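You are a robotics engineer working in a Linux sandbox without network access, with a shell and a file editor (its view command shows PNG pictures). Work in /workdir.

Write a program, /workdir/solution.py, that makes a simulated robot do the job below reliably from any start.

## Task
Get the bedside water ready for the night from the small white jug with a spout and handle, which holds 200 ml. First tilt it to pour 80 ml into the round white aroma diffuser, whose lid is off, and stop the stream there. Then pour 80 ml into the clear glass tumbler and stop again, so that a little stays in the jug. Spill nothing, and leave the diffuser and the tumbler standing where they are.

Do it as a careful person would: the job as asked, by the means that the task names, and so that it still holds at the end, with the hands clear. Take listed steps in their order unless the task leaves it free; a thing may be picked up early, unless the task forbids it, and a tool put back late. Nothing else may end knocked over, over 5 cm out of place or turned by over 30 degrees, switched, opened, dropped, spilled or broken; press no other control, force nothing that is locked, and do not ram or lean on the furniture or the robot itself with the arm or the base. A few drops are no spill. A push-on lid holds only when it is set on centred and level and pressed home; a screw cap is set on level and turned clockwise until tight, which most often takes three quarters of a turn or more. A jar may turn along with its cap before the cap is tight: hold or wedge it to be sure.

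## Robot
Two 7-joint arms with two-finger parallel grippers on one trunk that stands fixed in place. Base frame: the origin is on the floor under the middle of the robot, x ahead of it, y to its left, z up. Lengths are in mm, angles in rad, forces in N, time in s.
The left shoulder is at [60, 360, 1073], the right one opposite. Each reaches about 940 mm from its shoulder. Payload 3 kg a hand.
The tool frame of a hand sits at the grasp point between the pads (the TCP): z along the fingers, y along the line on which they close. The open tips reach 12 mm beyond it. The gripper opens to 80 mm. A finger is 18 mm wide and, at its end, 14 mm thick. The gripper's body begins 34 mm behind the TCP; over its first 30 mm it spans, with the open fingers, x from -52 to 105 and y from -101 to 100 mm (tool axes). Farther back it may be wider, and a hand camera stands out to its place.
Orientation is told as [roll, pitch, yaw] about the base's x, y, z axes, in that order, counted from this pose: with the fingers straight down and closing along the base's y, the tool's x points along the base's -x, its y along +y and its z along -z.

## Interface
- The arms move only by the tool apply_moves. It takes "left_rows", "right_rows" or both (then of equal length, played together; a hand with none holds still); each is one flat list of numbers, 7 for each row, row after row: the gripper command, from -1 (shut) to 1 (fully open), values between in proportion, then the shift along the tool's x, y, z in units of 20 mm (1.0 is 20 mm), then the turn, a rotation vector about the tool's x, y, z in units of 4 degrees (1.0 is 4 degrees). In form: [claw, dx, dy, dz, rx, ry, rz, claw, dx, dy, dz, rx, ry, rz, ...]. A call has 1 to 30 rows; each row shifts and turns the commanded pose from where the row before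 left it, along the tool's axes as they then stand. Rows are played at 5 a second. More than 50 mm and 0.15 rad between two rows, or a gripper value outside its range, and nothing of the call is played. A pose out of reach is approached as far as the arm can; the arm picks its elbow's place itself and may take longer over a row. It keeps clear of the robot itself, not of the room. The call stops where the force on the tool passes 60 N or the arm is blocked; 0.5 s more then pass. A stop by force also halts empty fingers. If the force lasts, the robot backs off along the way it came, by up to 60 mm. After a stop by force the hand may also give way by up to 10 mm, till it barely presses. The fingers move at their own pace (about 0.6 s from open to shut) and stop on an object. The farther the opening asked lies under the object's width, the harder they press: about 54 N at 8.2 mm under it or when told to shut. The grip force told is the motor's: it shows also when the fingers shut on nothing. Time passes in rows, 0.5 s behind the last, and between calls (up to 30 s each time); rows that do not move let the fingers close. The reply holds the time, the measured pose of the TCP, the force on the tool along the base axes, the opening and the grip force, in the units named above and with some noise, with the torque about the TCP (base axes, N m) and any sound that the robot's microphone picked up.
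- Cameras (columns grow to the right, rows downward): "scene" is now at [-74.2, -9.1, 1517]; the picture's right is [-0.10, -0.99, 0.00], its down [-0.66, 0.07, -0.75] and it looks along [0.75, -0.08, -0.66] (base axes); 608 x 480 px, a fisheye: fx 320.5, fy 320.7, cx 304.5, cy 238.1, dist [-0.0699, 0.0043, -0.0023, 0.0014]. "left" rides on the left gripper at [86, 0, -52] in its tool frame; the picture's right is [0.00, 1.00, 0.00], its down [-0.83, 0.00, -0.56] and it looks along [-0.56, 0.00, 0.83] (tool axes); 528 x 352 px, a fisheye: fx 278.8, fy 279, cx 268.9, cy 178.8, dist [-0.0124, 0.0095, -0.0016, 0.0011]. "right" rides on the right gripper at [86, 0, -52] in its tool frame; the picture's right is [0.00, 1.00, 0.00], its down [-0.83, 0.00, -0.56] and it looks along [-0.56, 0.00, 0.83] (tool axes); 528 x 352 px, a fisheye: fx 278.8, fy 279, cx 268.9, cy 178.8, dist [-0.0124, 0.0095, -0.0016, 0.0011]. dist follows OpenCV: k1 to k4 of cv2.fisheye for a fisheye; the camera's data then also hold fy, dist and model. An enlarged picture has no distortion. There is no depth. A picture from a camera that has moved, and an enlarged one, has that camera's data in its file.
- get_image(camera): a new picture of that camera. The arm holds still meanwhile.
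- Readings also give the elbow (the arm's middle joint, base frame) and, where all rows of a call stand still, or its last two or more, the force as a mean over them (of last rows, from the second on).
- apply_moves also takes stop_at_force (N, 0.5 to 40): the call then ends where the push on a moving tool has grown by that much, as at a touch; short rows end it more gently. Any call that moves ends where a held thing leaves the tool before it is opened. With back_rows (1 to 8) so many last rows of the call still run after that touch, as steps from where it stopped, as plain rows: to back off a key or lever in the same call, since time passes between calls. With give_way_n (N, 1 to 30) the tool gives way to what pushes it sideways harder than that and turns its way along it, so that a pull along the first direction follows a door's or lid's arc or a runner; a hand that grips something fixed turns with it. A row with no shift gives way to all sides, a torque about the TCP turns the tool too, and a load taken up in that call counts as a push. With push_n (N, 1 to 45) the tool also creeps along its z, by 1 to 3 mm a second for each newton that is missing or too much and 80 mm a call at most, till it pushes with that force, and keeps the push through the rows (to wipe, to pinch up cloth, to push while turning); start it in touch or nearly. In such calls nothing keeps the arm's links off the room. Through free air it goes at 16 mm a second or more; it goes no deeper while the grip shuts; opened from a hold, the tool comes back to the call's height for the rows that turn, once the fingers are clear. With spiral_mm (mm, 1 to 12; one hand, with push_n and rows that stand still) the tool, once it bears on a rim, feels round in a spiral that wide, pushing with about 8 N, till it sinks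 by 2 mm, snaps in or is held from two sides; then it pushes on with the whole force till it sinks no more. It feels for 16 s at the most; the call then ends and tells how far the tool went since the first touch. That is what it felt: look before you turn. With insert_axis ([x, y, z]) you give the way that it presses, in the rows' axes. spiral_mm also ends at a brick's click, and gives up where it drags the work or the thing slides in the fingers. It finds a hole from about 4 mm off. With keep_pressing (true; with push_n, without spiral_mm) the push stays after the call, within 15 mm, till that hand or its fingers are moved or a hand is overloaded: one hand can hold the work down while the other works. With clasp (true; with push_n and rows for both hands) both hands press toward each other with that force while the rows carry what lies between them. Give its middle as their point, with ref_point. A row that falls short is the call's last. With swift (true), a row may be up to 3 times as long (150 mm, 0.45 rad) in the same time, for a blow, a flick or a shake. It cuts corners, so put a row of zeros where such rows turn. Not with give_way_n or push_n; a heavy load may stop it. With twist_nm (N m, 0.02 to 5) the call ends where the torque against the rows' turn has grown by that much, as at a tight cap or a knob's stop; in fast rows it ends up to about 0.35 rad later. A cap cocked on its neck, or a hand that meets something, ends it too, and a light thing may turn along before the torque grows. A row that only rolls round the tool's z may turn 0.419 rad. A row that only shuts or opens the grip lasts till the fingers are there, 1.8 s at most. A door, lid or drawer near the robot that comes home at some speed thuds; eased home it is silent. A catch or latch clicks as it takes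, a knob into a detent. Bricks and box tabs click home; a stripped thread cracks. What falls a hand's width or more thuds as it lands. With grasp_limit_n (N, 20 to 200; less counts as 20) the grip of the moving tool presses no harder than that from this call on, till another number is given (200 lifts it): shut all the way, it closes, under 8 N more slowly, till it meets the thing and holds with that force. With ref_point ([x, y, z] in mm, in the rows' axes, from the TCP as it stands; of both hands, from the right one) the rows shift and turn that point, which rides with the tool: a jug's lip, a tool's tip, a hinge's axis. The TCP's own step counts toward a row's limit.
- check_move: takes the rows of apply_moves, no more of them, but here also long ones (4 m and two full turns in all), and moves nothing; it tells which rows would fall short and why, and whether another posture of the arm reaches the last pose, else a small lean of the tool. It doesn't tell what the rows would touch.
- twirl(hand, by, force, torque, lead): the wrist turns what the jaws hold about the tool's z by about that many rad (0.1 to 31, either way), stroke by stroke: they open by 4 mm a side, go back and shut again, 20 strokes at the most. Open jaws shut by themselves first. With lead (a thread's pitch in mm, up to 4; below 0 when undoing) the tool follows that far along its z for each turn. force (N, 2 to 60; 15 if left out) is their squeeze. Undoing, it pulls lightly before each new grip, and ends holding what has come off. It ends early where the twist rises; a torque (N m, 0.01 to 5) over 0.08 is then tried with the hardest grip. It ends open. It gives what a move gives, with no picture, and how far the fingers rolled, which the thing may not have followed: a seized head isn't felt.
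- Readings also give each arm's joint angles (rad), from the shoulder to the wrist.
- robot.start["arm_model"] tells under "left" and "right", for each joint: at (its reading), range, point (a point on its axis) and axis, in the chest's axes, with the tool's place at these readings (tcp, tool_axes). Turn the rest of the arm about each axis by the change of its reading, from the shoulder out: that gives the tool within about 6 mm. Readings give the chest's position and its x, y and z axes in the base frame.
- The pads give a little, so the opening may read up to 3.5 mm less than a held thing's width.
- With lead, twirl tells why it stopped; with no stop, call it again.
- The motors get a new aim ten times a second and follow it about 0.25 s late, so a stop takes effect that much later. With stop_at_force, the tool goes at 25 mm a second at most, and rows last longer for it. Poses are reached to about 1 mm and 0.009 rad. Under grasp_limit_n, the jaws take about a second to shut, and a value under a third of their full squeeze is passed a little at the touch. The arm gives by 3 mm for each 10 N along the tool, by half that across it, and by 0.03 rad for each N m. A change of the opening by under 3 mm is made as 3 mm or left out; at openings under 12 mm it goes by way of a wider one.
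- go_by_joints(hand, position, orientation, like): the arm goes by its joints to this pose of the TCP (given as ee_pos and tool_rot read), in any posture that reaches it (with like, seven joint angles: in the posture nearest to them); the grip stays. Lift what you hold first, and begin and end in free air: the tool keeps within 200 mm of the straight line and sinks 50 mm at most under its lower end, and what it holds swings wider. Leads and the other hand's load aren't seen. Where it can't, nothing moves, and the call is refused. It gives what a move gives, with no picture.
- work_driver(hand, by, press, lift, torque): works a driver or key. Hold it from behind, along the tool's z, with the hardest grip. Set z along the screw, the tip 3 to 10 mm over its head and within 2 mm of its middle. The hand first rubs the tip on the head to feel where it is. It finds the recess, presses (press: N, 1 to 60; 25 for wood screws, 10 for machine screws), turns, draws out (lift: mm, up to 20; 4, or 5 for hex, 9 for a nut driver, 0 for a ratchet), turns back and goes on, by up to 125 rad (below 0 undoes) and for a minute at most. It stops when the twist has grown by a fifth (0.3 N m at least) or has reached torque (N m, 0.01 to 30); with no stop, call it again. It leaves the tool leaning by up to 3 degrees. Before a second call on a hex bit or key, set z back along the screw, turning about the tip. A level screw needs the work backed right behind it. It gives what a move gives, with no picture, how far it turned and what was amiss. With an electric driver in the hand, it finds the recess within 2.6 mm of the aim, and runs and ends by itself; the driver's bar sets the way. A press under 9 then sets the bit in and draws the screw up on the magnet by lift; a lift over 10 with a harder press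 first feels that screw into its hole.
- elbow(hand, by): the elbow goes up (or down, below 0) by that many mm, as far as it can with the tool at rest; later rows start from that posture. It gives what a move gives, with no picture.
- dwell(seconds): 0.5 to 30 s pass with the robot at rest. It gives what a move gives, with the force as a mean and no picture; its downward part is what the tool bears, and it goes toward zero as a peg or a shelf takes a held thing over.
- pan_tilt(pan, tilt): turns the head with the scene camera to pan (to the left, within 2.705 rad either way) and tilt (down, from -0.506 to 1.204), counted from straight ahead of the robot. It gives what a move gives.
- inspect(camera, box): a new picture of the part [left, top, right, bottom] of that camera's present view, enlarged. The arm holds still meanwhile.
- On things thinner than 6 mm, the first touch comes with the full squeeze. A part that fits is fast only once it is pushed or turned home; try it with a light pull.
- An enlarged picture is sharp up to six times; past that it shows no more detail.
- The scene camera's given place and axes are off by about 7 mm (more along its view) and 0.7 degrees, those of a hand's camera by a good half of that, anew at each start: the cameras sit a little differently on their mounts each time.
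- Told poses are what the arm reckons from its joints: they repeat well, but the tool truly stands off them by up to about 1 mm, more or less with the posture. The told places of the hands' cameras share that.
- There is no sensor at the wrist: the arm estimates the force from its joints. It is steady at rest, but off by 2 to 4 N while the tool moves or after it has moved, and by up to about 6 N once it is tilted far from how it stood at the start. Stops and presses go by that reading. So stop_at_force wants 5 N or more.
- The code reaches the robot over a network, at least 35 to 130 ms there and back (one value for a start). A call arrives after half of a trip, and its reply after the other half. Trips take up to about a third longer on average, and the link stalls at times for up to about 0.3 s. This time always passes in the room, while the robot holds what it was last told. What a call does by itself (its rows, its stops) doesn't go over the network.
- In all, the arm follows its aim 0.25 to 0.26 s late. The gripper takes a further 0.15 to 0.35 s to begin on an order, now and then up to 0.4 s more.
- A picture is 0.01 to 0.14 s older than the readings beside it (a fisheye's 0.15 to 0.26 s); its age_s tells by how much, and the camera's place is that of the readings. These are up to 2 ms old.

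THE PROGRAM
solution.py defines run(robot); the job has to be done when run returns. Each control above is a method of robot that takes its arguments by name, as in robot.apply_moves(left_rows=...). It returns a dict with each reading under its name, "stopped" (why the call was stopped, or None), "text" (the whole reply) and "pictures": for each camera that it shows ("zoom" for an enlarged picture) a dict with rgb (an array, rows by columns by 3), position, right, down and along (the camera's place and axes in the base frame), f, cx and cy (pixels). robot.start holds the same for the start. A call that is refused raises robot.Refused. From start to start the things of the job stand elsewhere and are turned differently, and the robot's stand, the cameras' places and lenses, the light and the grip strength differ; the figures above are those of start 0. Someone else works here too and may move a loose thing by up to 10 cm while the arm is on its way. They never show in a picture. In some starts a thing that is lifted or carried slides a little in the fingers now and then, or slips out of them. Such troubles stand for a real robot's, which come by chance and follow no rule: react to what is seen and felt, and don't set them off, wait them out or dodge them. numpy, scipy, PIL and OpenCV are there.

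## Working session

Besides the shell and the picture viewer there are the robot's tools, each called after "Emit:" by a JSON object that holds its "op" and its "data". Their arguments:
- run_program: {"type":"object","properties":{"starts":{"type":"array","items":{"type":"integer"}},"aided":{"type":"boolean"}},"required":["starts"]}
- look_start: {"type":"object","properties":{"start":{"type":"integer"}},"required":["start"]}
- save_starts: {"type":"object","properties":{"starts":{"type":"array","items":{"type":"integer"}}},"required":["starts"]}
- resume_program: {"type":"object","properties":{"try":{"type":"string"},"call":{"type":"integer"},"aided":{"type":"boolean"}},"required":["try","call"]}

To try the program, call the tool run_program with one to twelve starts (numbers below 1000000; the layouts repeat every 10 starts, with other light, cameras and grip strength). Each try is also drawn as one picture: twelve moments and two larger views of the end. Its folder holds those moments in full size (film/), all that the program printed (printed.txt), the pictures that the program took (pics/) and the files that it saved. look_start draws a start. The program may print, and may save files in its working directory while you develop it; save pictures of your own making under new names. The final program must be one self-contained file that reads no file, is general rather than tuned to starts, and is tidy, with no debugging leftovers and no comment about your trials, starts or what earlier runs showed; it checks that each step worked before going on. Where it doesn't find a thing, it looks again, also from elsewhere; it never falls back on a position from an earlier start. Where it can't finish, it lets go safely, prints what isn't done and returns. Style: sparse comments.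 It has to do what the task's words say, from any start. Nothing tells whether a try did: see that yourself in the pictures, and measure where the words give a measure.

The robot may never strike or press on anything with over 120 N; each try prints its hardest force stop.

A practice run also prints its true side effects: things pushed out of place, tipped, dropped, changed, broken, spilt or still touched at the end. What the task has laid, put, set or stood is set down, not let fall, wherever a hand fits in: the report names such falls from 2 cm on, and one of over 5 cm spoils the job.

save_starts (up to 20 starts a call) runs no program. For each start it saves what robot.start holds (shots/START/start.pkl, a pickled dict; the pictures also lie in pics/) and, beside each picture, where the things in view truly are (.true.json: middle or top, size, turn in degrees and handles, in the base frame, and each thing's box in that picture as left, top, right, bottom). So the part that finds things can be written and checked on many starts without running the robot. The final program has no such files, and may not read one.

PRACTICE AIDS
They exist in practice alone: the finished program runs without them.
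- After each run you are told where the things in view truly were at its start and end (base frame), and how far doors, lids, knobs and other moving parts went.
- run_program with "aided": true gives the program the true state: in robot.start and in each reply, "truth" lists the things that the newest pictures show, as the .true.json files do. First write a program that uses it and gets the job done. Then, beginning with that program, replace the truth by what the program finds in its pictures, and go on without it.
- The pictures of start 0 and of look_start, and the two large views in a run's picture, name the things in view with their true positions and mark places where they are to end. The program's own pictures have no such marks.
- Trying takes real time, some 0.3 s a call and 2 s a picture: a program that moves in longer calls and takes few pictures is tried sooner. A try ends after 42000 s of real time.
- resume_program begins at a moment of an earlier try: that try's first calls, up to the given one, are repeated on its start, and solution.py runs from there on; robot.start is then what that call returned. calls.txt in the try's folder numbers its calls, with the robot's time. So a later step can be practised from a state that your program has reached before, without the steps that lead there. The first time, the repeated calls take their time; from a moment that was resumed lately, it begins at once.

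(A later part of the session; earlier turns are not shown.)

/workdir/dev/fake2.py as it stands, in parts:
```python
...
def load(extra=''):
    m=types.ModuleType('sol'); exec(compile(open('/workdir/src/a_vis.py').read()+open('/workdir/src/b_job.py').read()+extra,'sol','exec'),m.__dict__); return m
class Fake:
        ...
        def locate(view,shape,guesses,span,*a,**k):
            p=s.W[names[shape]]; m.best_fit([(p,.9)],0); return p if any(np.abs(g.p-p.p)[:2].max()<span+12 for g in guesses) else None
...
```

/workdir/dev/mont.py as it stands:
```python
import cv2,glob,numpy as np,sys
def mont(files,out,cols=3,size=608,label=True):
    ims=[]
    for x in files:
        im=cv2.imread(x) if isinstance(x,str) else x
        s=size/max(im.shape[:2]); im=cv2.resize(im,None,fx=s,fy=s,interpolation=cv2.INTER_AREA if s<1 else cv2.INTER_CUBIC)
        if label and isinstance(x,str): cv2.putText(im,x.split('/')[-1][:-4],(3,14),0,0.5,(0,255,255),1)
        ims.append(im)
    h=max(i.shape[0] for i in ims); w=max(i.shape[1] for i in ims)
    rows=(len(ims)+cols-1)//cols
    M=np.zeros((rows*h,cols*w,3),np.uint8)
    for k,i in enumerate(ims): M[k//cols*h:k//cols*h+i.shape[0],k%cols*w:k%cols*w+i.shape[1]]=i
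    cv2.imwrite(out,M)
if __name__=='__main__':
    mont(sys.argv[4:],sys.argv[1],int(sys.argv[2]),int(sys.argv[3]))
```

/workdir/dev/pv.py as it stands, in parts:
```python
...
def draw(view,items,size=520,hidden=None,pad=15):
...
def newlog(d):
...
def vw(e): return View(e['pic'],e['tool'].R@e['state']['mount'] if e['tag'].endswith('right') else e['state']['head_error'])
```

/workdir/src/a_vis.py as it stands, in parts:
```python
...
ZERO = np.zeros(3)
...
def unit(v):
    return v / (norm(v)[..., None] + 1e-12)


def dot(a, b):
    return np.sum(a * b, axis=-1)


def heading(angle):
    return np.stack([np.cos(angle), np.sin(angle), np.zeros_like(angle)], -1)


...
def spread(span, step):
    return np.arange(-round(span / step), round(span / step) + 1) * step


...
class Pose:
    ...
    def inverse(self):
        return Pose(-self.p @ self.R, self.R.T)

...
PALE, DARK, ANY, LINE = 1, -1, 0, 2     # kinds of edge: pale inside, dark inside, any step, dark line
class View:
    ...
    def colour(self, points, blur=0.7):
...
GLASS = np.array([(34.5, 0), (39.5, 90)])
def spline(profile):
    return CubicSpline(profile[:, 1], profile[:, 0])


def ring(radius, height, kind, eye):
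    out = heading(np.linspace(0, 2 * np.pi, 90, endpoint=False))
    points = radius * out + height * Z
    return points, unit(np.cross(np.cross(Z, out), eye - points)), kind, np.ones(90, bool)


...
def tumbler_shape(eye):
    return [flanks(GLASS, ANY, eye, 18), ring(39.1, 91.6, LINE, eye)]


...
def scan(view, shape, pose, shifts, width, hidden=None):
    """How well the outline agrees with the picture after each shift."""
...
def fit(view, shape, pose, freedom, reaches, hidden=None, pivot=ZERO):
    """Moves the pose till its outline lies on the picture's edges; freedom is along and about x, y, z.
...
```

Emit:
{"op": "resume_program", "data": {"try": "016_start39", "call": 71}}

```text
start 39: the program ran to its end; ended at 200 s after 79 calls; force stops 0; side effects: none; picture: runs/019_start39/film.png
truly, at the start (base frame, mm): milk jug middle [459.0, -29.0, 551.0], turned 50.0 degrees; aroma diffuser middle [641.0, -53.0, 577.0], turned -130.0 degrees; tumbler middle [356.0, 23.0, 547.0], turned -70.0 degrees; fan head middle [587.0, 136.0, 723.0], turned to -0.0 degrees (shut 0.0, open 25.0); fan rotor middle [601.0, 124.0, 723.0], turned to -0.0 degrees (shut 0.0, open 360.0); desk fan plug middle [582.0, 325.0, 591.0], turned -40.0 degrees; desk fan middle [529.0, 169.0, 589.0], turned 50.0 degrees; fan off button middle [471.0, 179.0, 524.0], slid to -0.0 (shut 0.0, open 3.0); fan low button middle [477.0, 154.0, 524.0], slid to -0.0 (shut 0.0, open 3.0); fan high button middle [485.0, 134.0, 524.0], slid to -0.0 (shut 0.0, open 3.0); desk fan cord middle [548.0, 297.0, 517.0]; aroma diffuser power button middle [599.0, -4.0, 577.0], slid to -0.0 (shut 0.0, open 3.0); diffuser lid middle [671.0, 160.0, 521.0], turned -130.0 degrees
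truly, at the end (base frame, mm): milk jug middle [429.0, -92.0, 551.0], turned -177.0 degrees; aroma diffuser middle [641.0, -53.0, 577.0], turned -130.0 degrees; tumbler middle [356.0, 23.0, 547.0], turned -70.0 degrees; top bedside drawer middle [539.0, -12.0, 384.0], slid to 0.0 (shut 0.0, open 292.0); parcel scale middle [624.0, -69.0, 516.0], turned -116.0 degrees; desk fan middle [529.0, 169.0, 589.0], turned 50.0 degrees; fan head middle [587.0, 136.0, 723.0], turned to -0.0 degrees (shut 0.0, open 25.0); fan rotor middle [601.0, 124.0, 723.0], turned to -0.0 degrees (shut 0.0, open 360.0); middle bedside drawer middle [541.0, -9.0, 239.0], slid to 0.0 (shut 0.0, open 292.0); diffuser lid middle [671.0, 160.0, 521.0], turned -130.0 degrees; jar candle middle [771.0, -14.0, 548.0], turned -130.0 degrees; desk fan cord middle [548.0, 297.0, 517.0]
truly, parts that move: fan head turns from 0 (shut) to 25 (open) degrees: -0 at the start, -0 to -0 on the way, -0 at the end; fan rotor turns from 0 (shut) to 360 (open) degrees: -0 at the start, -0 to -0 on the way, -0 at the end; fan off button slides from 0 (shut) to 3 (open) mm: -0 at the start, -0 to -0 on the way, -0 at the end; fan low button slides from 0 (shut) to 3 (open) mm: -0 at the start, -0 to -0 on the way, -0 at the end; fan high button slides from 0 (shut) to 3 (open) mm: -0 at the start, -0 to -0 on the way, -0 at the end; aroma diffuser power button slides from 0 (shut) to 3 (open) mm: -0 at the start, -0 to -0 on the way, -0 at the end; top bedside drawer slides from 0 (shut) to 292 (open) mm: 0 at the start, 0 to 0 on the way, 0 at the end; middle bedside drawer slides from 0 (shut) to 292 (open) mm: 0 at the start, 0 to 0 on the way, 0 at the end
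```

```bash
cd /workdir; cat runs/019_start39/exp.txt
```

```text
0 ajar tool [68.8  3.9 43.9] 19.8 moved [-5.3 -0.3  2.9] rot [ 0.  -1.9  0.1] q 0.94
   rocked, out tool [66.2 26.2 47.4] 19.8 moved [-2.4 -0.6 -0.4] rot [0.1 0.3 0.5] q 0.94
1 ajar tool [69.3  3.2 43.9] 19.8 moved [-4.  -0.3  1.6] rot [ 0.5  0.5 -0.3] q 0.94
   rocked, out tool [68.  23.6 47.2] 19.8 moved [-3.4  0.9 -0.6] rot [ 0.1  0.4 -0.6] q 0.95
2 ajar tool [64.3  2.7 45.5] 20.0 moved [ 1.   0.1 -0.6] rot [0.1 0.3 0. ] q 0.95
3 ajar tool [69.   3.7 43.9] 19.8 moved [-4.9 -0.4  2.4] rot [ 0.3 -1.5  0. ] q 0.96
   rocked, out tool [66.9 25.3 47.1] 19.8 moved [-2.8  0.2 -0.7] rot [0.1 0.3 0.1] q 0.95
4 ajar tool [66.4  3.9 48.3] 20.2 moved [-0.6 -0.  -1.1] rot [ 0.3  0.6 -0.5] q 0.96
5 ajar tool [64.1  3.5 47. ] 20.0 moved [ 0.9  0.4 -0.6] rot [0.2 0.4 0.2] q 0.97
6 ajar tool [66.4  3.9 48. ] 20.0 moved [-1.1 -0.3 -0.9] rot [0.2 0.5 0. ] q 0.93
7 ajar tool [63.8  2.6 46.9] 20.0 moved [ 1.4  0.4 -0.6] rot [0.2 0.4 0.2] q 0.97
8 ajar tool [64.   4.2 46.8] 20.0 moved [ 1.  -0.4 -0.6] rot [ 0.2  0.4 -0.4] q 0.97
9 ajar tool [63.5  4.4 46.7] 20.2 moved [ 1.  -0.6 -0.6] rot [0.3 0.4 0.1] q 0.98
10 ajar tool [63.9  4.2 45.7] 20.0 moved [ 0.2 -0.3 -0.5] rot [0.2 0.3 0.1] q 0.94
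11 ajar tool [65.7  4.4 47.5] 20.2 moved [ 0.  -0.2 -0.5] rot [ 0.2  0.3 -0.2] q 0.94
12 ajar tool [69.2  2.9 44.5] 20.0 moved [-3.9 -0.6  2. ] rot [ 0.6 -1.3  0. ] q 0.94
   rocked, out tool [66.4 23.7 47.5] 20.0 moved [-1.   0.5 -0.5] rot [0.1 0.2 0.7] q 0.95
13 ajar tool [66.3  2.4 46.5] 20.5 moved [-0.6  0.4  0.4] rot [-0.8 -1.3  0.4] q 0.93
```

```bash
cd /workdir; export OMP_NUM_THREADS=1; cat > dev/r3.py <<'E'
from pv import *
A=[];B=[]
run=sys.argv[1]
for s in sys.argv[2:]:
    L=pickle.load(open(f'/workdir/runs/{run}_start{s}/log.pkl','rb'))
    for e,o in zip(L[-2:],(A,B)):
        im=cv2.imdecode(e['pic']['rgb'],1)[...,::-1].copy(); cv2.putText(im,s,(5,25),0,0.9,(0,255,255),2); o.append(im)
print(A[0].shape)
mont(A,'/tmp/m1.png',4,490); mont(B,'/tmp/m2.png',4,490)
E
python dev/r3.py 016 30 31 32 33 34 35 36 37 38 39
```

```text
(608, 608, 3)
```

View /tmp/m2.png

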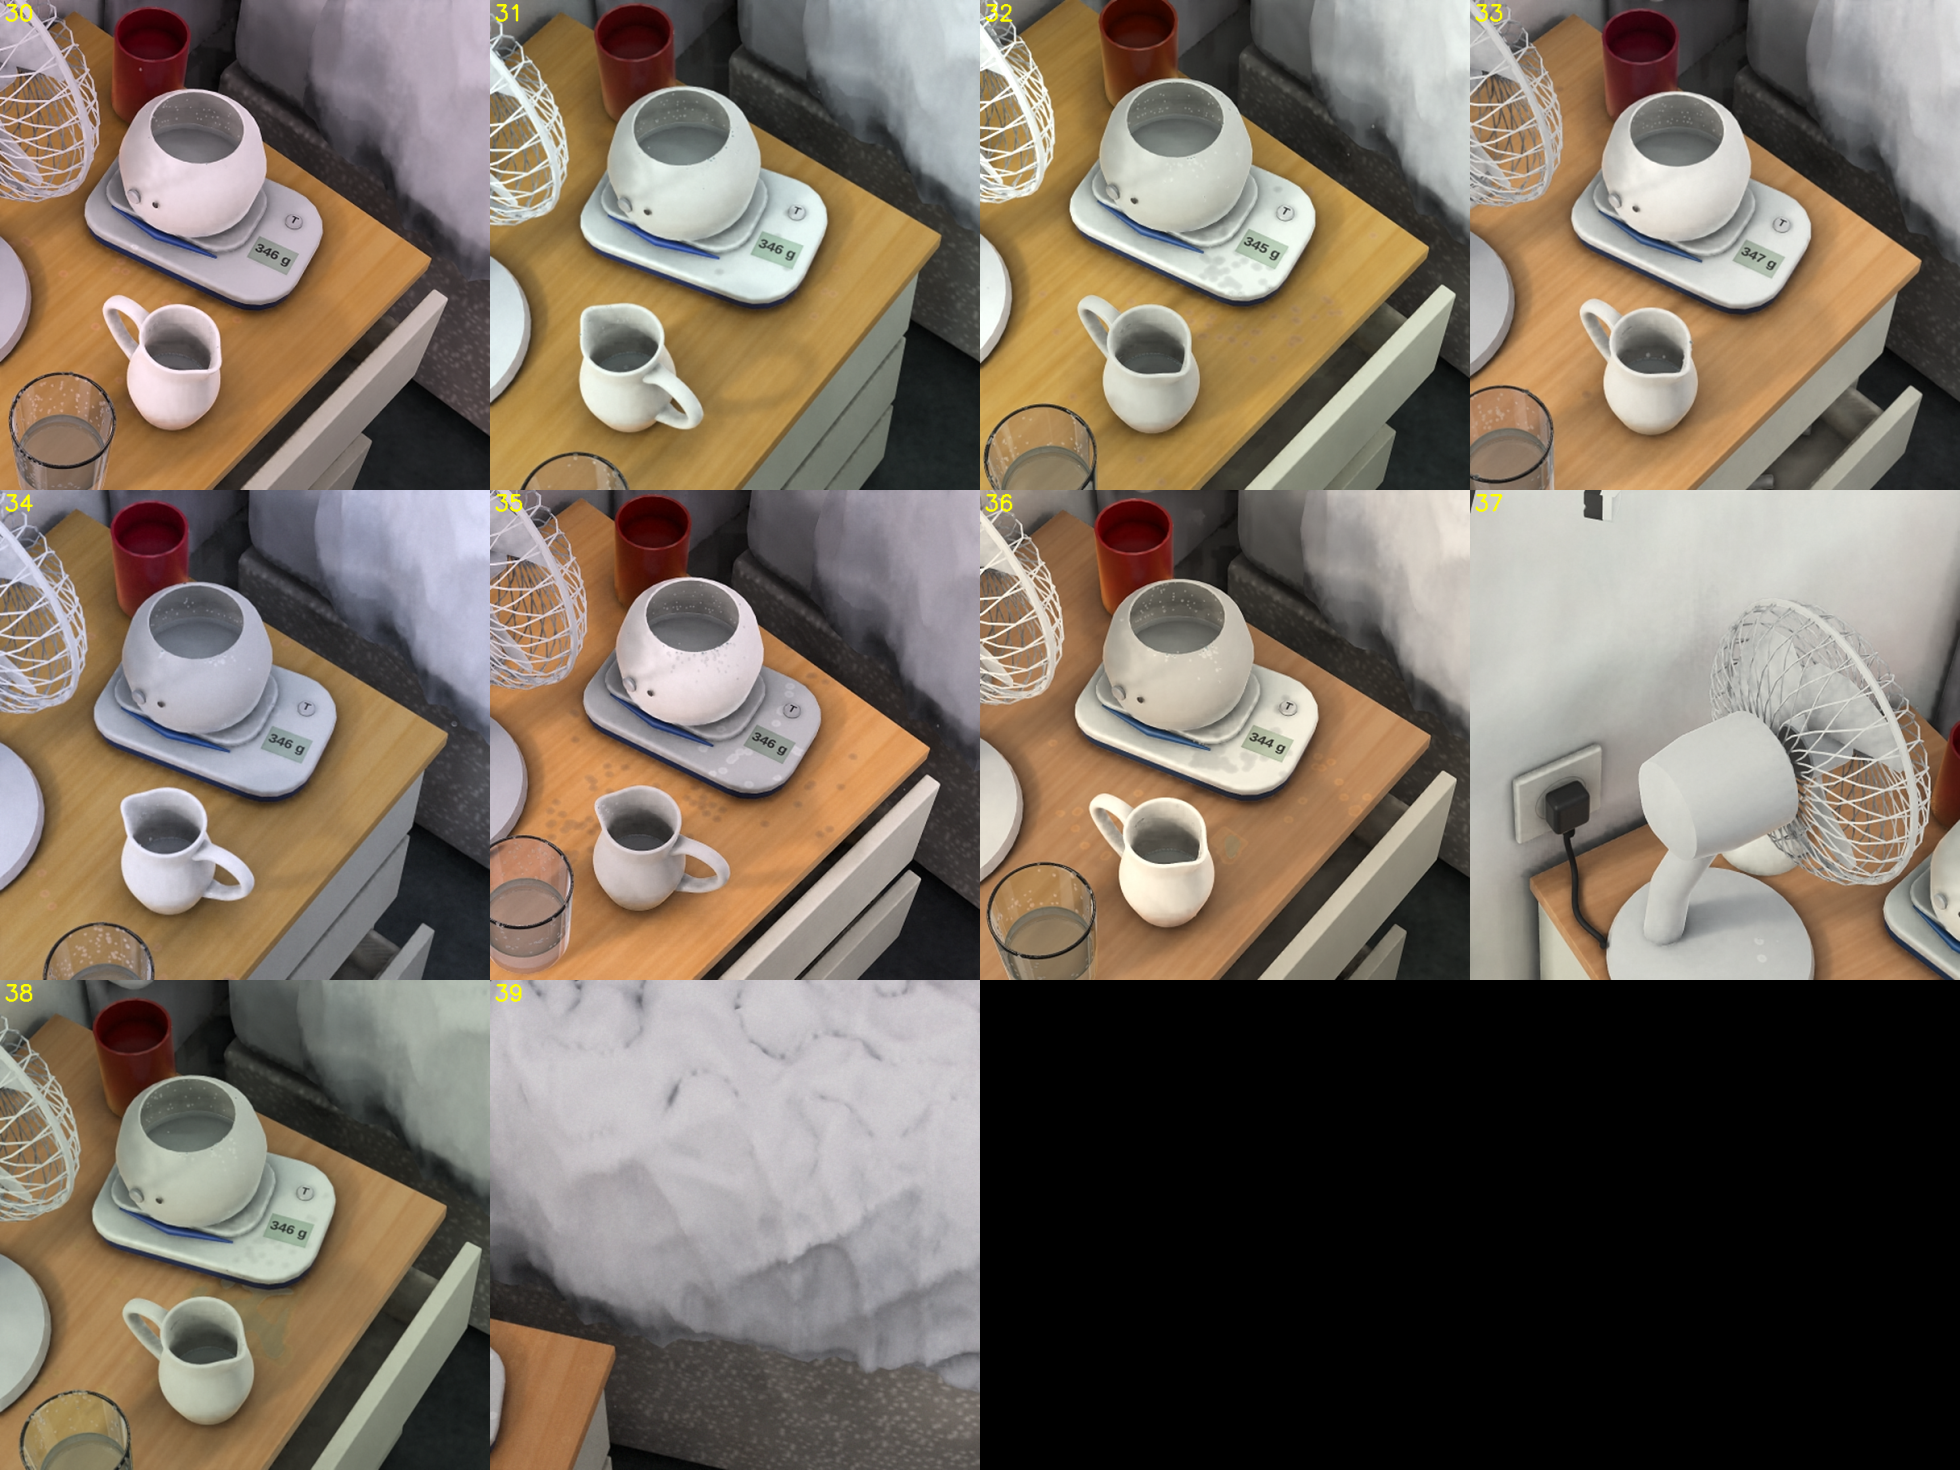

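View /tmp/m1.png

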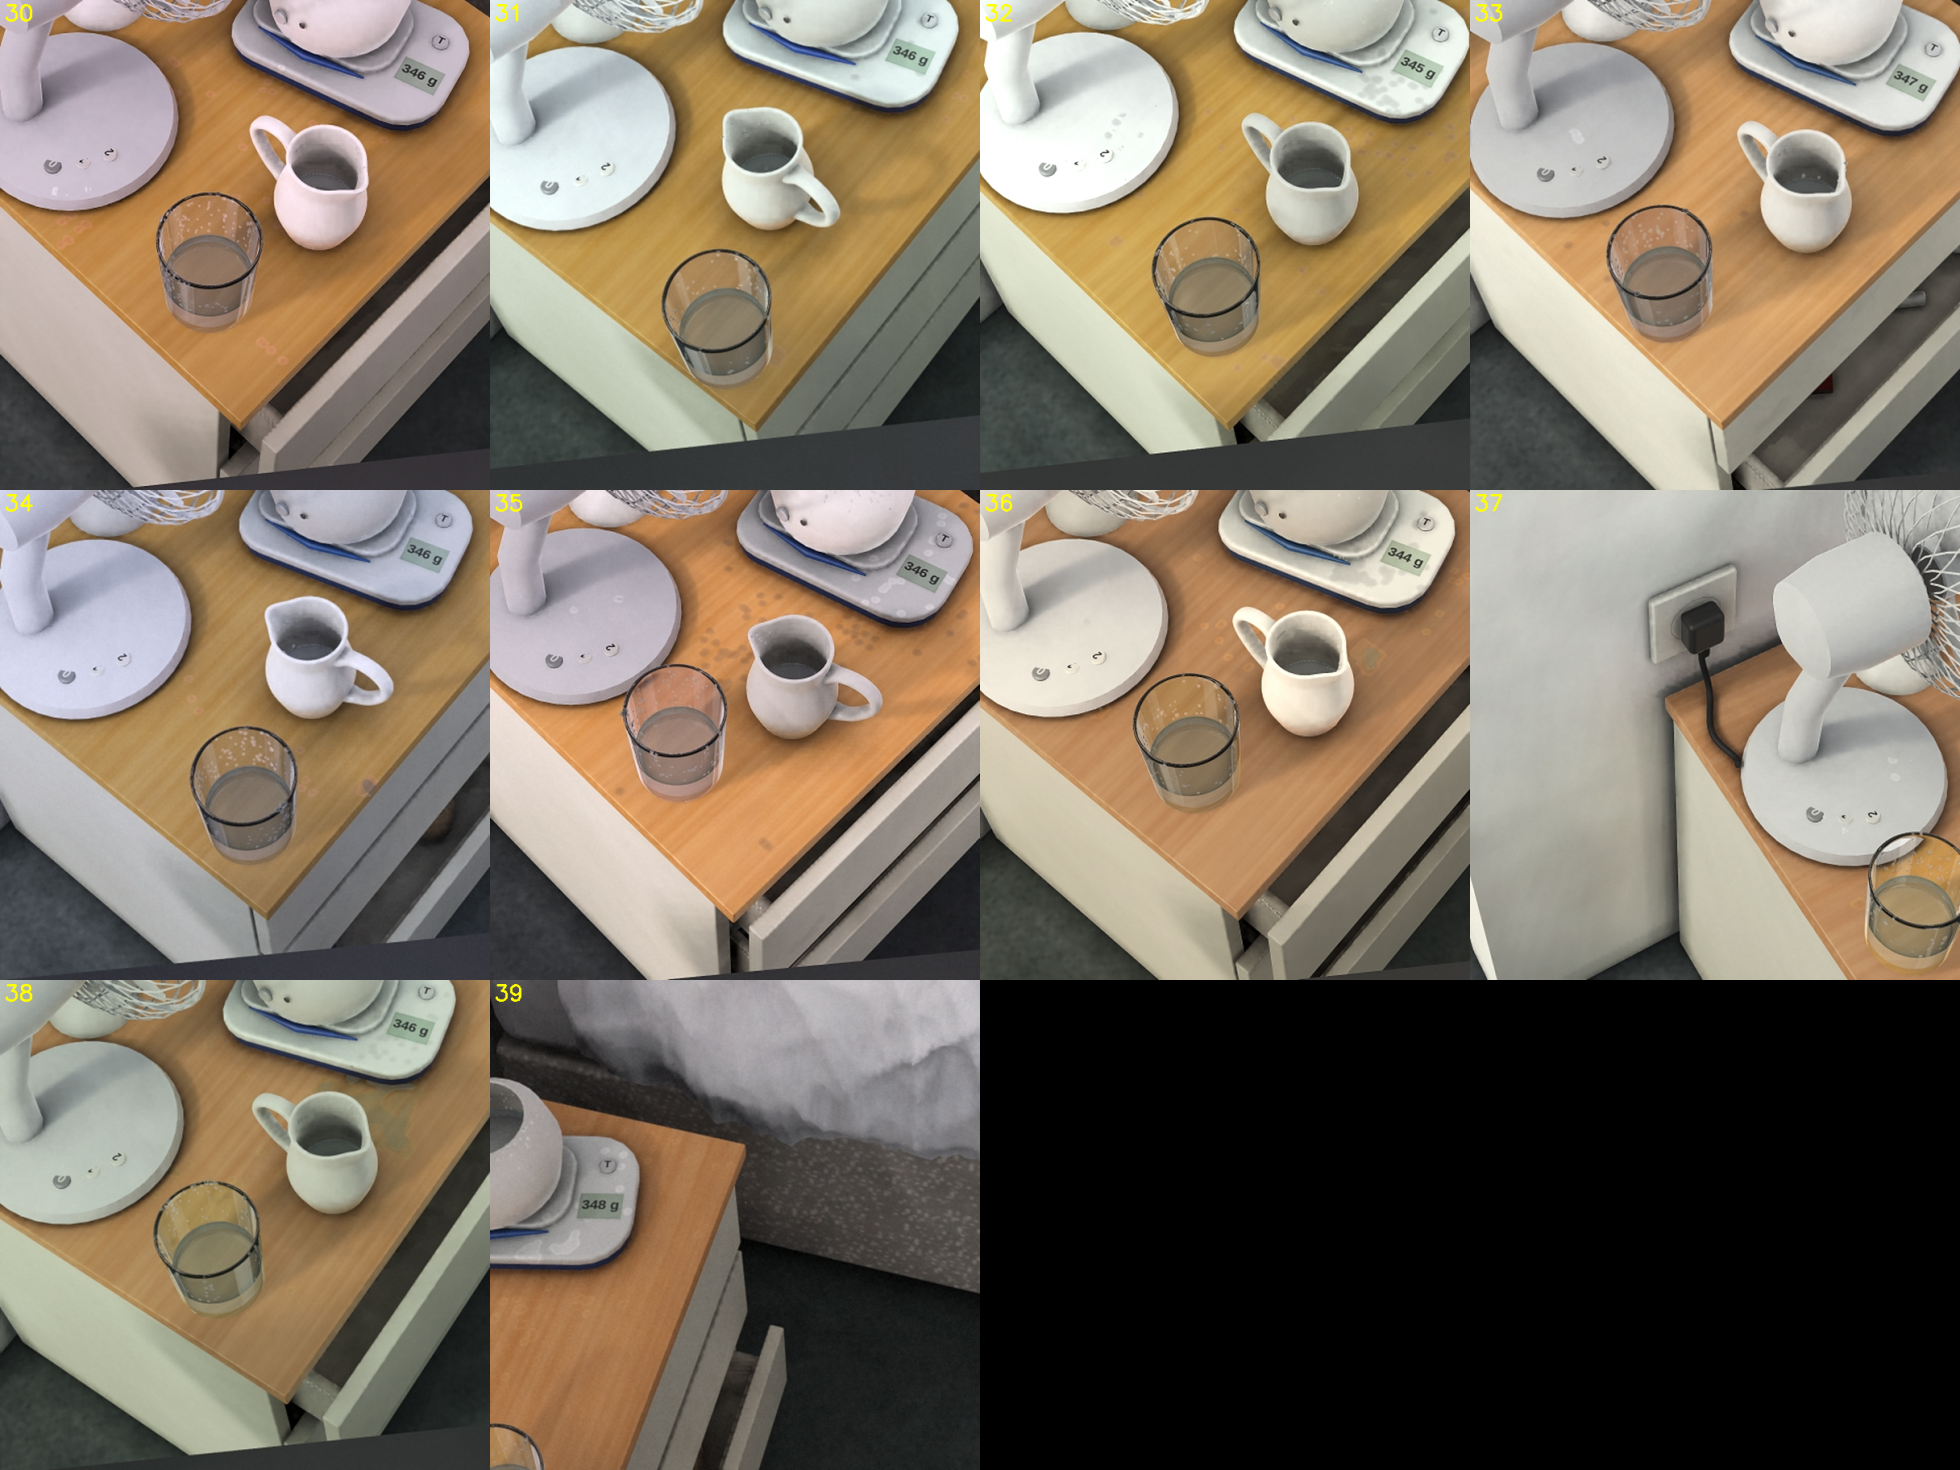

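```bash
cd /workdir; export OMP_NUM_THREADS=1; cat > dev/r4.py <<'E'
from pv import *
A=[]
run=sys.argv[1]
for s in sys.argv[2:]:
    L=pickle.load(open(f'/workdir/runs/{run}_start{s}/log.pkl','rb'))
    Z_=[e for e in L if e['tag'].endswith('zoom') and 'fill' in e['tag']]
    Z_=Z_[:3]+Z_[-2:]
    for e in Z_:
        im=cv2.imdecode(e['pic']['rgb'],1)[...,::-1][90:560,90:560].copy(); cv2.putText(im,s+' '+e['tag'][:-5]+f" {e['clock']}",(5,20),0,0.6,(0,0,255),2); A.append(im)
mont(A,'/tmp/m1.png',5,398)
E
python dev/r4.py 016 32 35 36 38 39; for s in 30 31 32 33 34 35 36 37 38 39; do echo -n "$s: "; grep -E "track|book" runs/016_start$s/trace.txt | awk '{ if ($2=="track") printf "%s° ", $4; else printf "[%s] ", $4 }'; echo; done
```

```text
30: -1.59° 2.77° 18.76° 54.14° [53] 57.76° [72] 58.99° [81] [82] 24.82° 41.03° 70.52° [53.62] 74.63° [71.13] 76.29° [76.67] [79.17] 25.02° -0.32° 
31: -1.66° 0.4° 18.68° 54.7° [56] 57.88° [72] 59.11° [81] [82] 25.26° 41.46° 70.54° [53.11] 74.84° [71.27] 76.48° [76.73] [79.23] 25.46° 0.09° 
32: 0.4° -1.28° 18.72° 54.54° [52] 58.47° [73] 59.27° [81] [81] 25.5° 41.37° 70.72° [53.1] 74.75° [70.2] 77.04° [77.84] [80.34] 25.09° 1.58° 
33: -0.54° -0.83° 18.36° 54.95° [54] 58.41° [72] 59.62° [82] [83] 25.08° 42.19° 71.01° [52.59] 75.15° [69.79] 77.64° [77.76] [80.26] 25.25° -0.23° 
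34: -1.3° 0.18° 18.89° 54.29° [53] 57.91° [70] 59.28° [81] [82] 25.38° 41.61° 71.09° [54.57] 74.79° [70.26] 76.69° [76.61] [79.11] 25.51° -0.31° 
35: -0.56° 1.04° 18.83° 54.58° [53] 58.14° [71] 59.43° [81] [82] 25.55° 41.62° 71.03° [53.61] 75.09° [70.56] 76.97° [76.82] [79.32] 25.49° 0.0° 
36: -0.62° 0.96° 19.36° 54.45° [51] 58.42° [72] 59.41° [79] [80] 25.05° 41.92° 70.8° [52.76] 75.19° [70.98] 77.12° [77.4] [79.9] 24.95° 0.14° 
37: -0.32° -0.98° 18.76° 55.56° [57] 58.37° [74] 59.05° [80] [81] 25.36° 41.34° 70.72° [54.16] 74.35° [69.91] 76.7° [77.76] [80.26] 25.36° -0.02° 
38: -0.49° 1.3° 17.86° 54.47° [53] 58.06° [71] 59.33° [82] [83] 25.3° 41.62° 71.18° [54.72] 74.62° [69.44] 77.13° [77.81] [80.31] 25.28° -0.41° 
39: -0.83° -0.19° 19.17° 54.5° [54] 57.85° [72] 59.12° [81] [82] 25.2° 41.71° 71.07° [55.3] 74.2° [69.0] 76.93° [78.21] [80.71] 25.15° -0.08° 
```

View /tmp/m1.png

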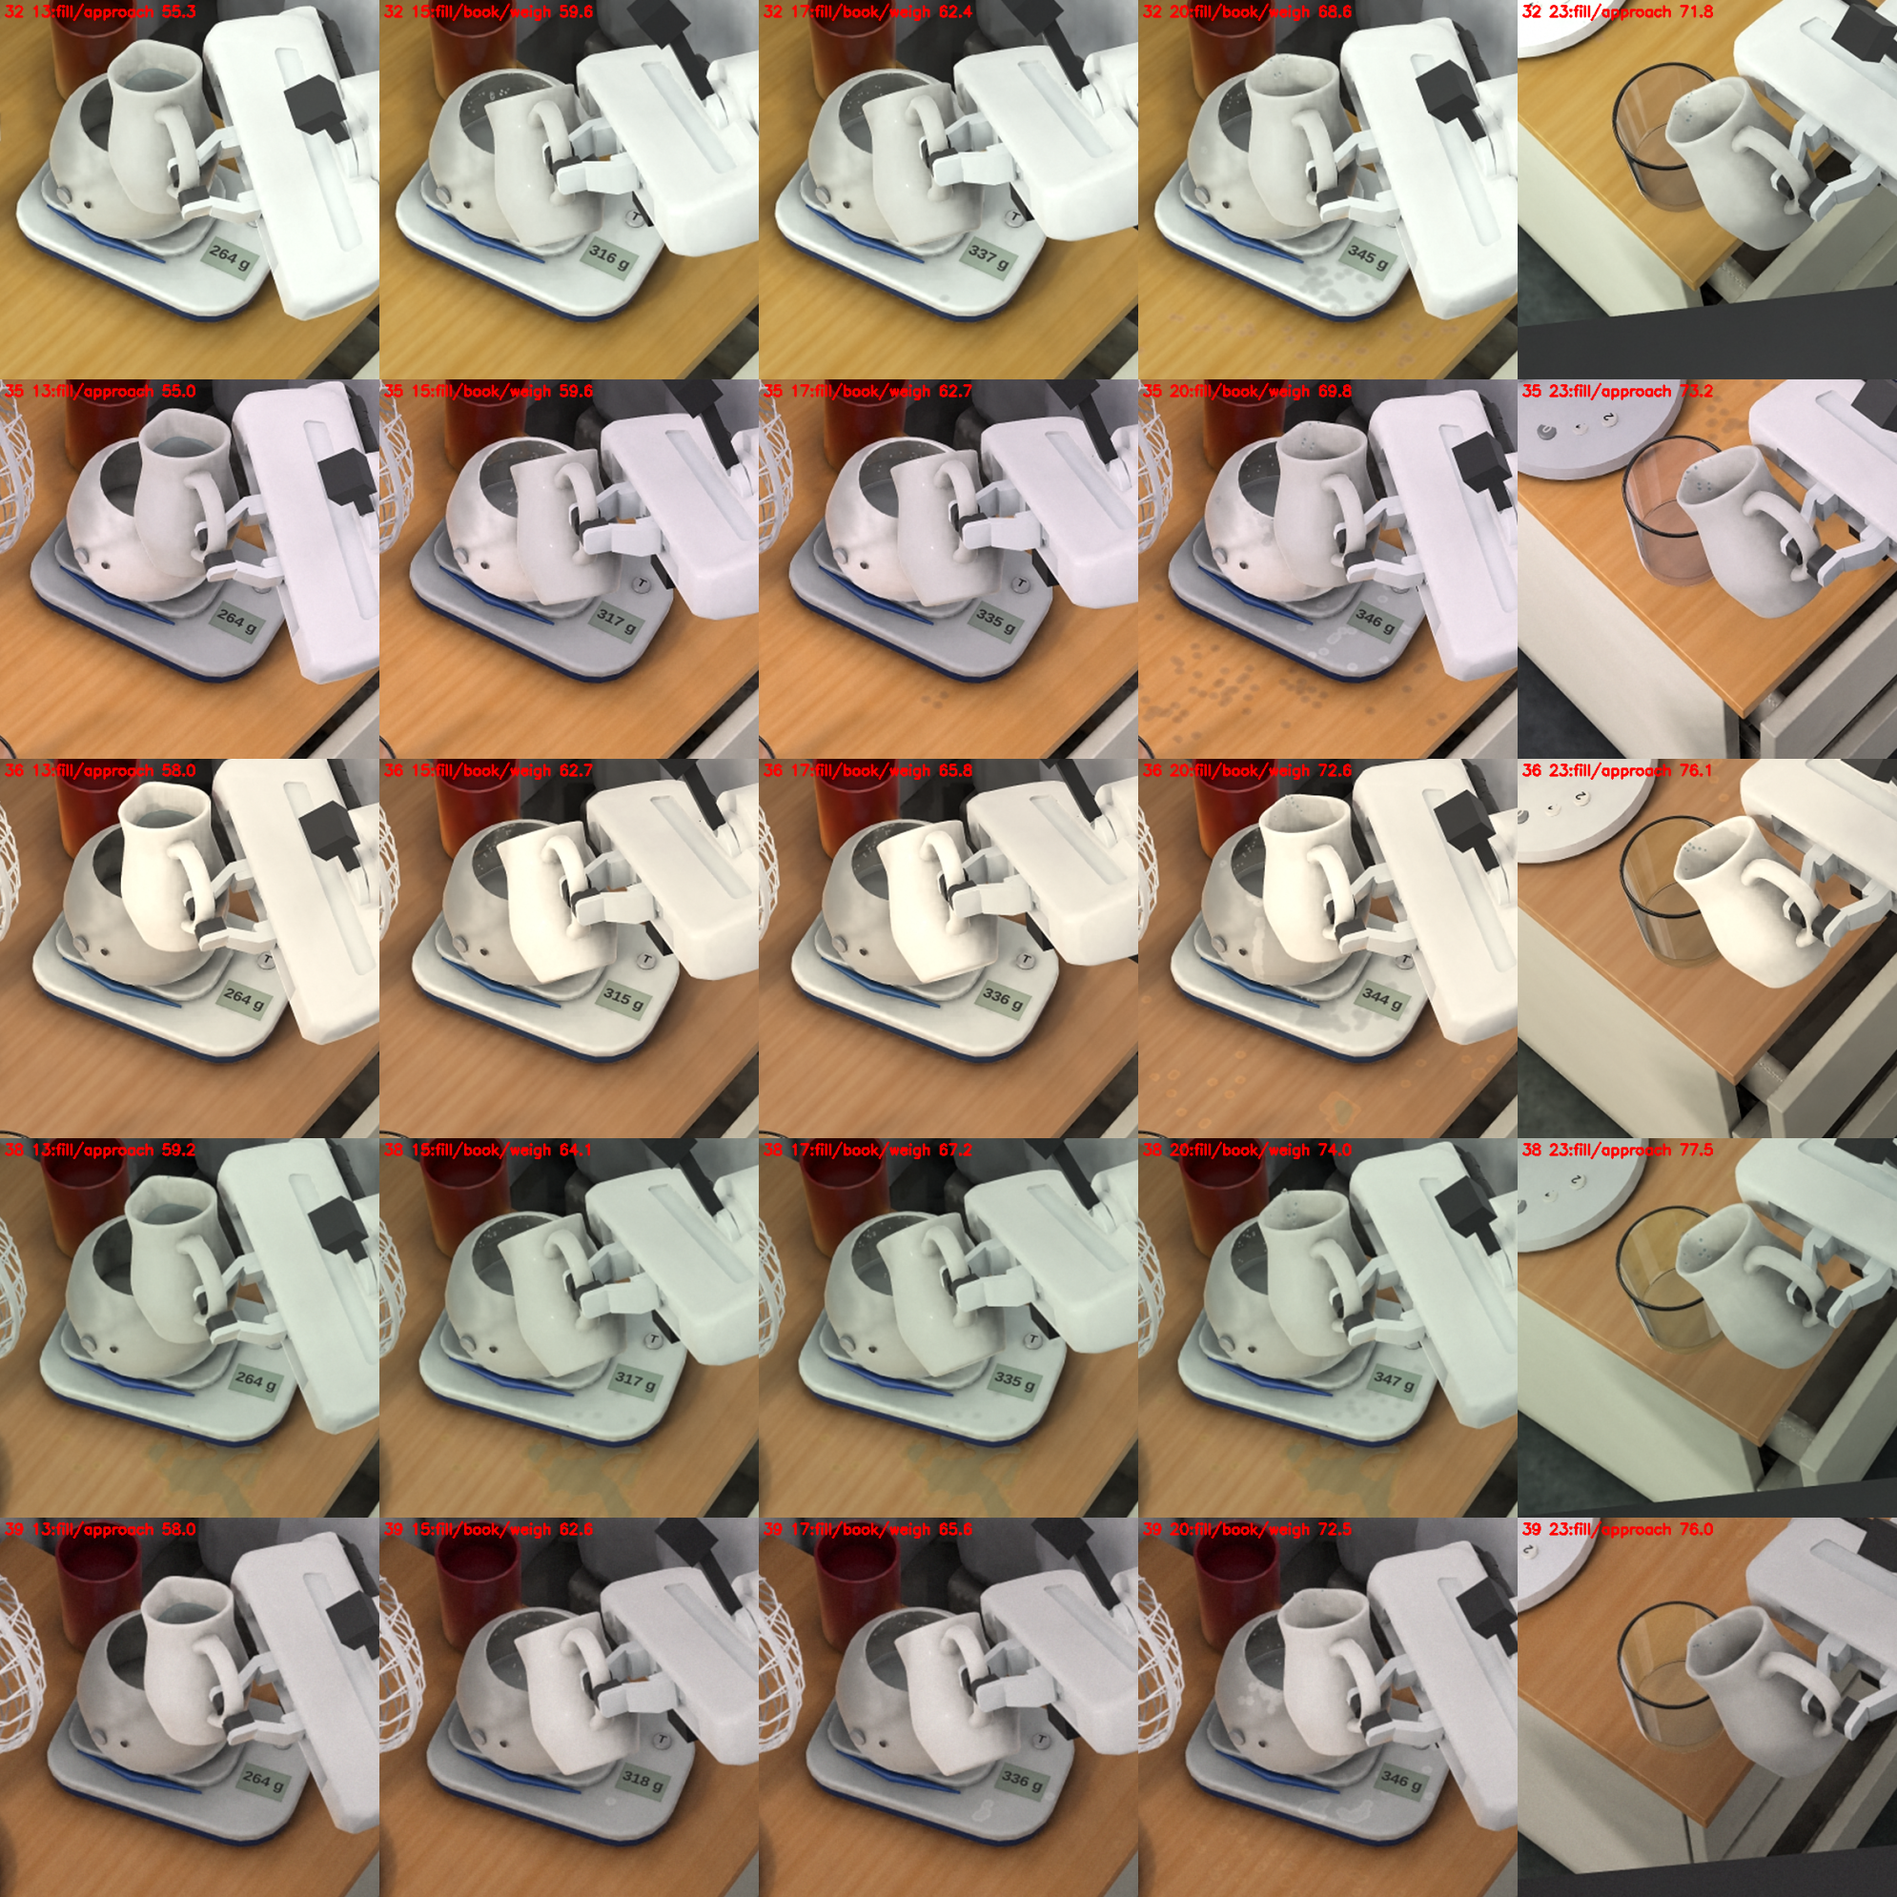

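```bash
cd /workdir; export OMP_NUM_THREADS=1; cat > dev/r5.py <<'E'
from pv import *
A=[];B=[]
run=sys.argv[1]
for s in sys.argv[2:]:
    L=pickle.load(open(f'/workdir/runs/{run}_start{s}/log.pkl','rb'))
    Z_=[e for e in L if e['tag'].endswith('zoom') and 'fill' in e['tag']]
    for e,o in zip(Z_[-3:-1],(A,B)):
        im=cv2.imdecode(e['pic']['rgb'],1)[...,::-1][130:,60:540].copy(); cv2.putText(im,s+' '+e['tag'][:-5]+f" {e['clock']}",(5,20),0,0.6,(0,0,255),2); o.append(im)
mont(A+B,'/tmp/m1.png',len(A),420)
E
python dev/r5.py 016 32 35 36 39; grep -v " q 0" runs/016_start38/trace.txt | sed -n 5,30p | cut -c1-150; grep track runs/016_start38/trace.txt | head -5
```

```text
  18.3 measure [449.87 -81.69 491.57] 52.07 {'jug': [459.5, 12.4, 491.6], 'diffuser': [653.0, 9.8, 491.6], 'tumbler': [384.1, 107.7, 491.6]} [ 0.29 -1
  20.8   move 5 [0.717, 0.962, 0.021, 1.995, -0.082, 0.183, -0.101] F [1.5, 0.3, 0.3] gap 79.9 0.0
  23.5   move 6 [0.723, 1.077, 0.016, 1.911, -0.084, 0.15, -0.098] F [1.0, 0.5, 0.3] gap 79.9 0.0
  25.6   move 3 [0.728, 1.077, 0.012, 1.909, -0.084, 0.157, -0.094] F [2.0, 1.0, -0.1] gap 60.8 57.8
  31.7   move 27 [0.295, 1.079, 0.253, 1.943, -1.03, 0.258, -1.827] F [0.1, 0.4, -4.5] gap 60.8 58.0
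  33.1   move 4 [0.304, 1.101, 0.246, 1.922, -1.033, 0.253, -1.824] F [-0.6, 1.5, -4.1] gap 60.8 58.0
  34.7   move 3 [0.304, 1.101, 0.246, 1.922, -1.035, 0.253, -1.827] F [0.1, 1.6, 0.7] gap 79.7 0.1
  36.5   move 6 [0.171, 0.785, 0.354, 2.224, -0.99, 0.297, -1.868] F [-0.1, 0.5, -1.2] gap 79.7 0.1
  42.2   move 24 [0.737, 0.586, -0.035, 2.361, 0.115, 0.197, 0.473] F [0.5, 0.3, 0.7] gap 20.5 0.0
  45.6   move 14 [-0.99, 1.524, 0.773, 2.257, 0.599, 0.667, -0.283] F [-0.7, 0.2, 1.0] gap 20.5 0.1
  47.6   move 7 [-0.609, 1.635, 0.525, 1.836, 0.864, 0.965, -0.52] F [-0.7, -1.5, 1.1] gap 20.5 0.1
  51.7   move 12 [-0.265, 1.627, 0.438, 1.716, 1.211, 1.091, -0.66] F [-1.2, -1.6, 1.2] gap 20.5 0.0
  53.6   move 3 [-0.265, 1.625, 0.438, 1.717, 1.211, 1.091, -0.661] F [0.9, -0.9, 2.7] gap 8.1 58.8
  56.5   move 9 [-0.356, 1.351, 0.517, 2.033, 1.279, 1.044, -0.663] F [-0.8, -1.2, -4.8] gap 8.4 58.0
  59.2   move 9 [-0.216, 1.321, 0.482, 1.623, 1.073, 1.279, 0.087] F [0.1, -2.6, -3.3] gap 8.1 58.1
  62.7   move 11 [-0.15, 1.278, 0.429, 1.602, 1.121, 1.318, 0.752] F [-0.8, -1.0, -3.5] gap 7.8 58.0
  64.1 book diffuser 53 left 147.12
  65.7   move 3 [-0.147, 1.276, 0.428, 1.599, 1.133, 1.318, 0.815] F [-0.7, -3.4, -3.4] gap 7.8 57.8
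  67.2 book diffuser 71 left 130.21
  68.8   move 3 [-0.145, 1.274, 0.426, 1.593, 1.129, 1.325, 0.846] F [-0.9, -2.7, -2.4] gap 7.8 58.1
  70.3 book diffuser 82 left 123.87
  72.9   move 8 [-0.201, 1.312, 0.469, 1.62, 1.068, 1.295, 0.234] F [-0.8, -1.0, -2.5] gap 7.8 57.7
  74.0 book diffuser 83 left 121.37
  77.5   move 12 [0.068, 1.297, 0.407, 1.819, 0.827, 1.328, 0.405] F [-1.7, -0.1, -2.9] gap 7.8 58.4
  84.6   move 30 [0.147, 1.232, 0.374, 1.798, 0.915, 1.372, 0.941] F [-3.2, -0.7, -1.7] gap 7.8 57.3
  86.0 book tumbler 54.72 left 66.65
  53.6 track tilt -0.49 true None seat [63.9  4.5 47.2] rot [-0.8  0.   0. ] q 0.87 gap 8.1
  56.5 track tilt 1.3 true None seat [63.4  3.9 46. ] rot [-3.   1.1 -2. ] q 0.87 gap 8.4
  59.2 track tilt 17.86 true None seat [64.   2.5 47.7] rot [-2.  -0.1 -0.2] q 0.87 gap 8.1
  64.1 track tilt 54.47 true None seat [64.6  2.5 48.2] rot [-2.3 -0.4 -0.4] q 0.82 gap 7.8
  67.2 track tilt 58.06 true None seat [64.4  2.5 47.9] rot [-2.3 -0.4 -0.2] q 0.82 gap 7.8
```

View /tmp/m1.png

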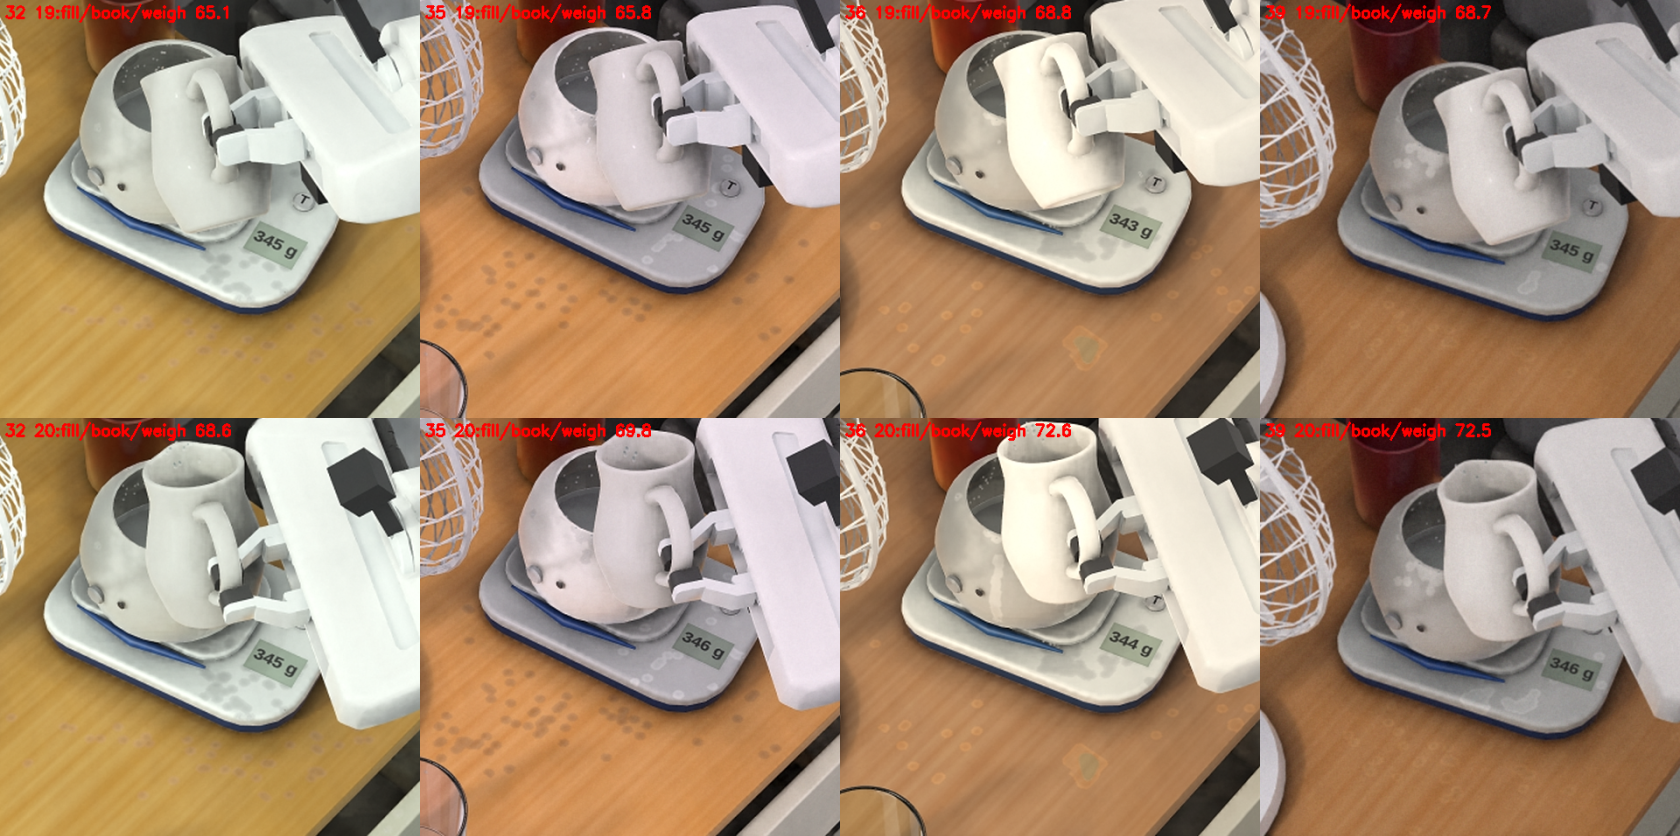

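```bash
cd /workdir; export OMP_NUM_THREADS=1; cat > dev/r6.py <<'E'
from pv import *
def wshape(level,inset=2.5):
    def shape(eye):
        p,n,k,s=ring(spline(GLASS)(level)-inset,level,DARK,eye)
        return [(p,n,ANY,dot(unit(p[:,:2]),unit(eye[:2]))<-0.5)]
    return shape
ims=[]
for s in range(30,39):
    L=newlog(f'016_start{s}'); e=L[-2]; v=vw(e)
    T=locate(v,tumbler_shape,[e['at']['tumbler']],0,least=0.5)
    if T is None: print(s,None); continue
    T2,q=fit(v,lambda eye:tumbler_shape(eye)[1:],T,[3,3,0,0,0,0],(1,0.7))
    lv=np.arange(20,50,0.25)
    sc=np.array([scan(v,wshape(l),T2,ZERO[None],0.6)[0] for l in lv])
    # mean colour profile along far arc
    eye=T2.inverse()(v.pos); a=np.arctan2(-eye[1],-eye[0])+spread(0.8,0.04)
    lv2=np.arange(10,60,0.25)
    P=np.array([T2((spline(GLASS)(l)-2.5)*heading(a)+l*Z) for l in lv2]); C=v.colour(P,0.6)
    ims.append(cv2.resize(np.clip(C[::-1,:,::-1]*255,0,255).astype(np.uint8),(200,400)))
    ims.append(draw(v,[(tumbler_shape,T2),(wshape(lv[sc.argmax()]),T2)],400))
    g=np.gradient(C.mean(1)[:,0]); 
    print(s,T2.p-T.p,q,lv[sc.argmax()],sc.max().round(2),'rise',lv2[g.argmax()],g.max().round(3),'fall',lv2[g.argmin()],'dark',lv2[C.mean(1)[:,0].argmin()])
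mont([np.hstack(ims[i:i+2]) for i in range(0,len(ims),2)],'/tmp/m1.png',3,560)
E
python dev/r6.py
```

```text
30 [ 0.02 -0.1   0.  ] 0.9111111111111111 35.5 0.59 rise 35.5 0.024 fall 31.75 dark 33.25
31 [ 0.   -0.02  0.  ] 0.8777777777777778 36.5 0.55 rise 36.5 0.017 fall 18.5 dark 33.5
32 [-0.1   0.36  0.  ] 0.9222222222222223 36.5 0.56 rise 36.25 0.019 fall 24.25 dark 33.75
33 [-0.02 -0.09  0.  ] 0.7888888888888889 36.25 0.56 rise 36.25 0.02 fall 17.75 dark 33.5
34 [-0.02  0.63  0.  ] 0.7444444444444445 36.75 0.52 rise 36.5 0.016 fall 18.25 dark 33.25
35 [-0.06  0.53  0.  ] 0.7888888888888889 37.25 0.57 rise 37.0 0.024 fall 18.75 dark 34.5
36 [-0.    0.04  0.  ] 0.7222222222222222 38.0 0.55 rise 37.75 0.021 fall 18.25 dark 35.25
37 [ 0.05 -0.15  0.  ] 0.6461538461538462 35.25 0.55 rise 35.25 0.022 fall 16.75 dark 32.75
38 [ 0.01 -0.02  0.  ] 0.8888888888888888 37.25 0.58 rise 37.0 0.022 fall 18.5 dark 34.25
```

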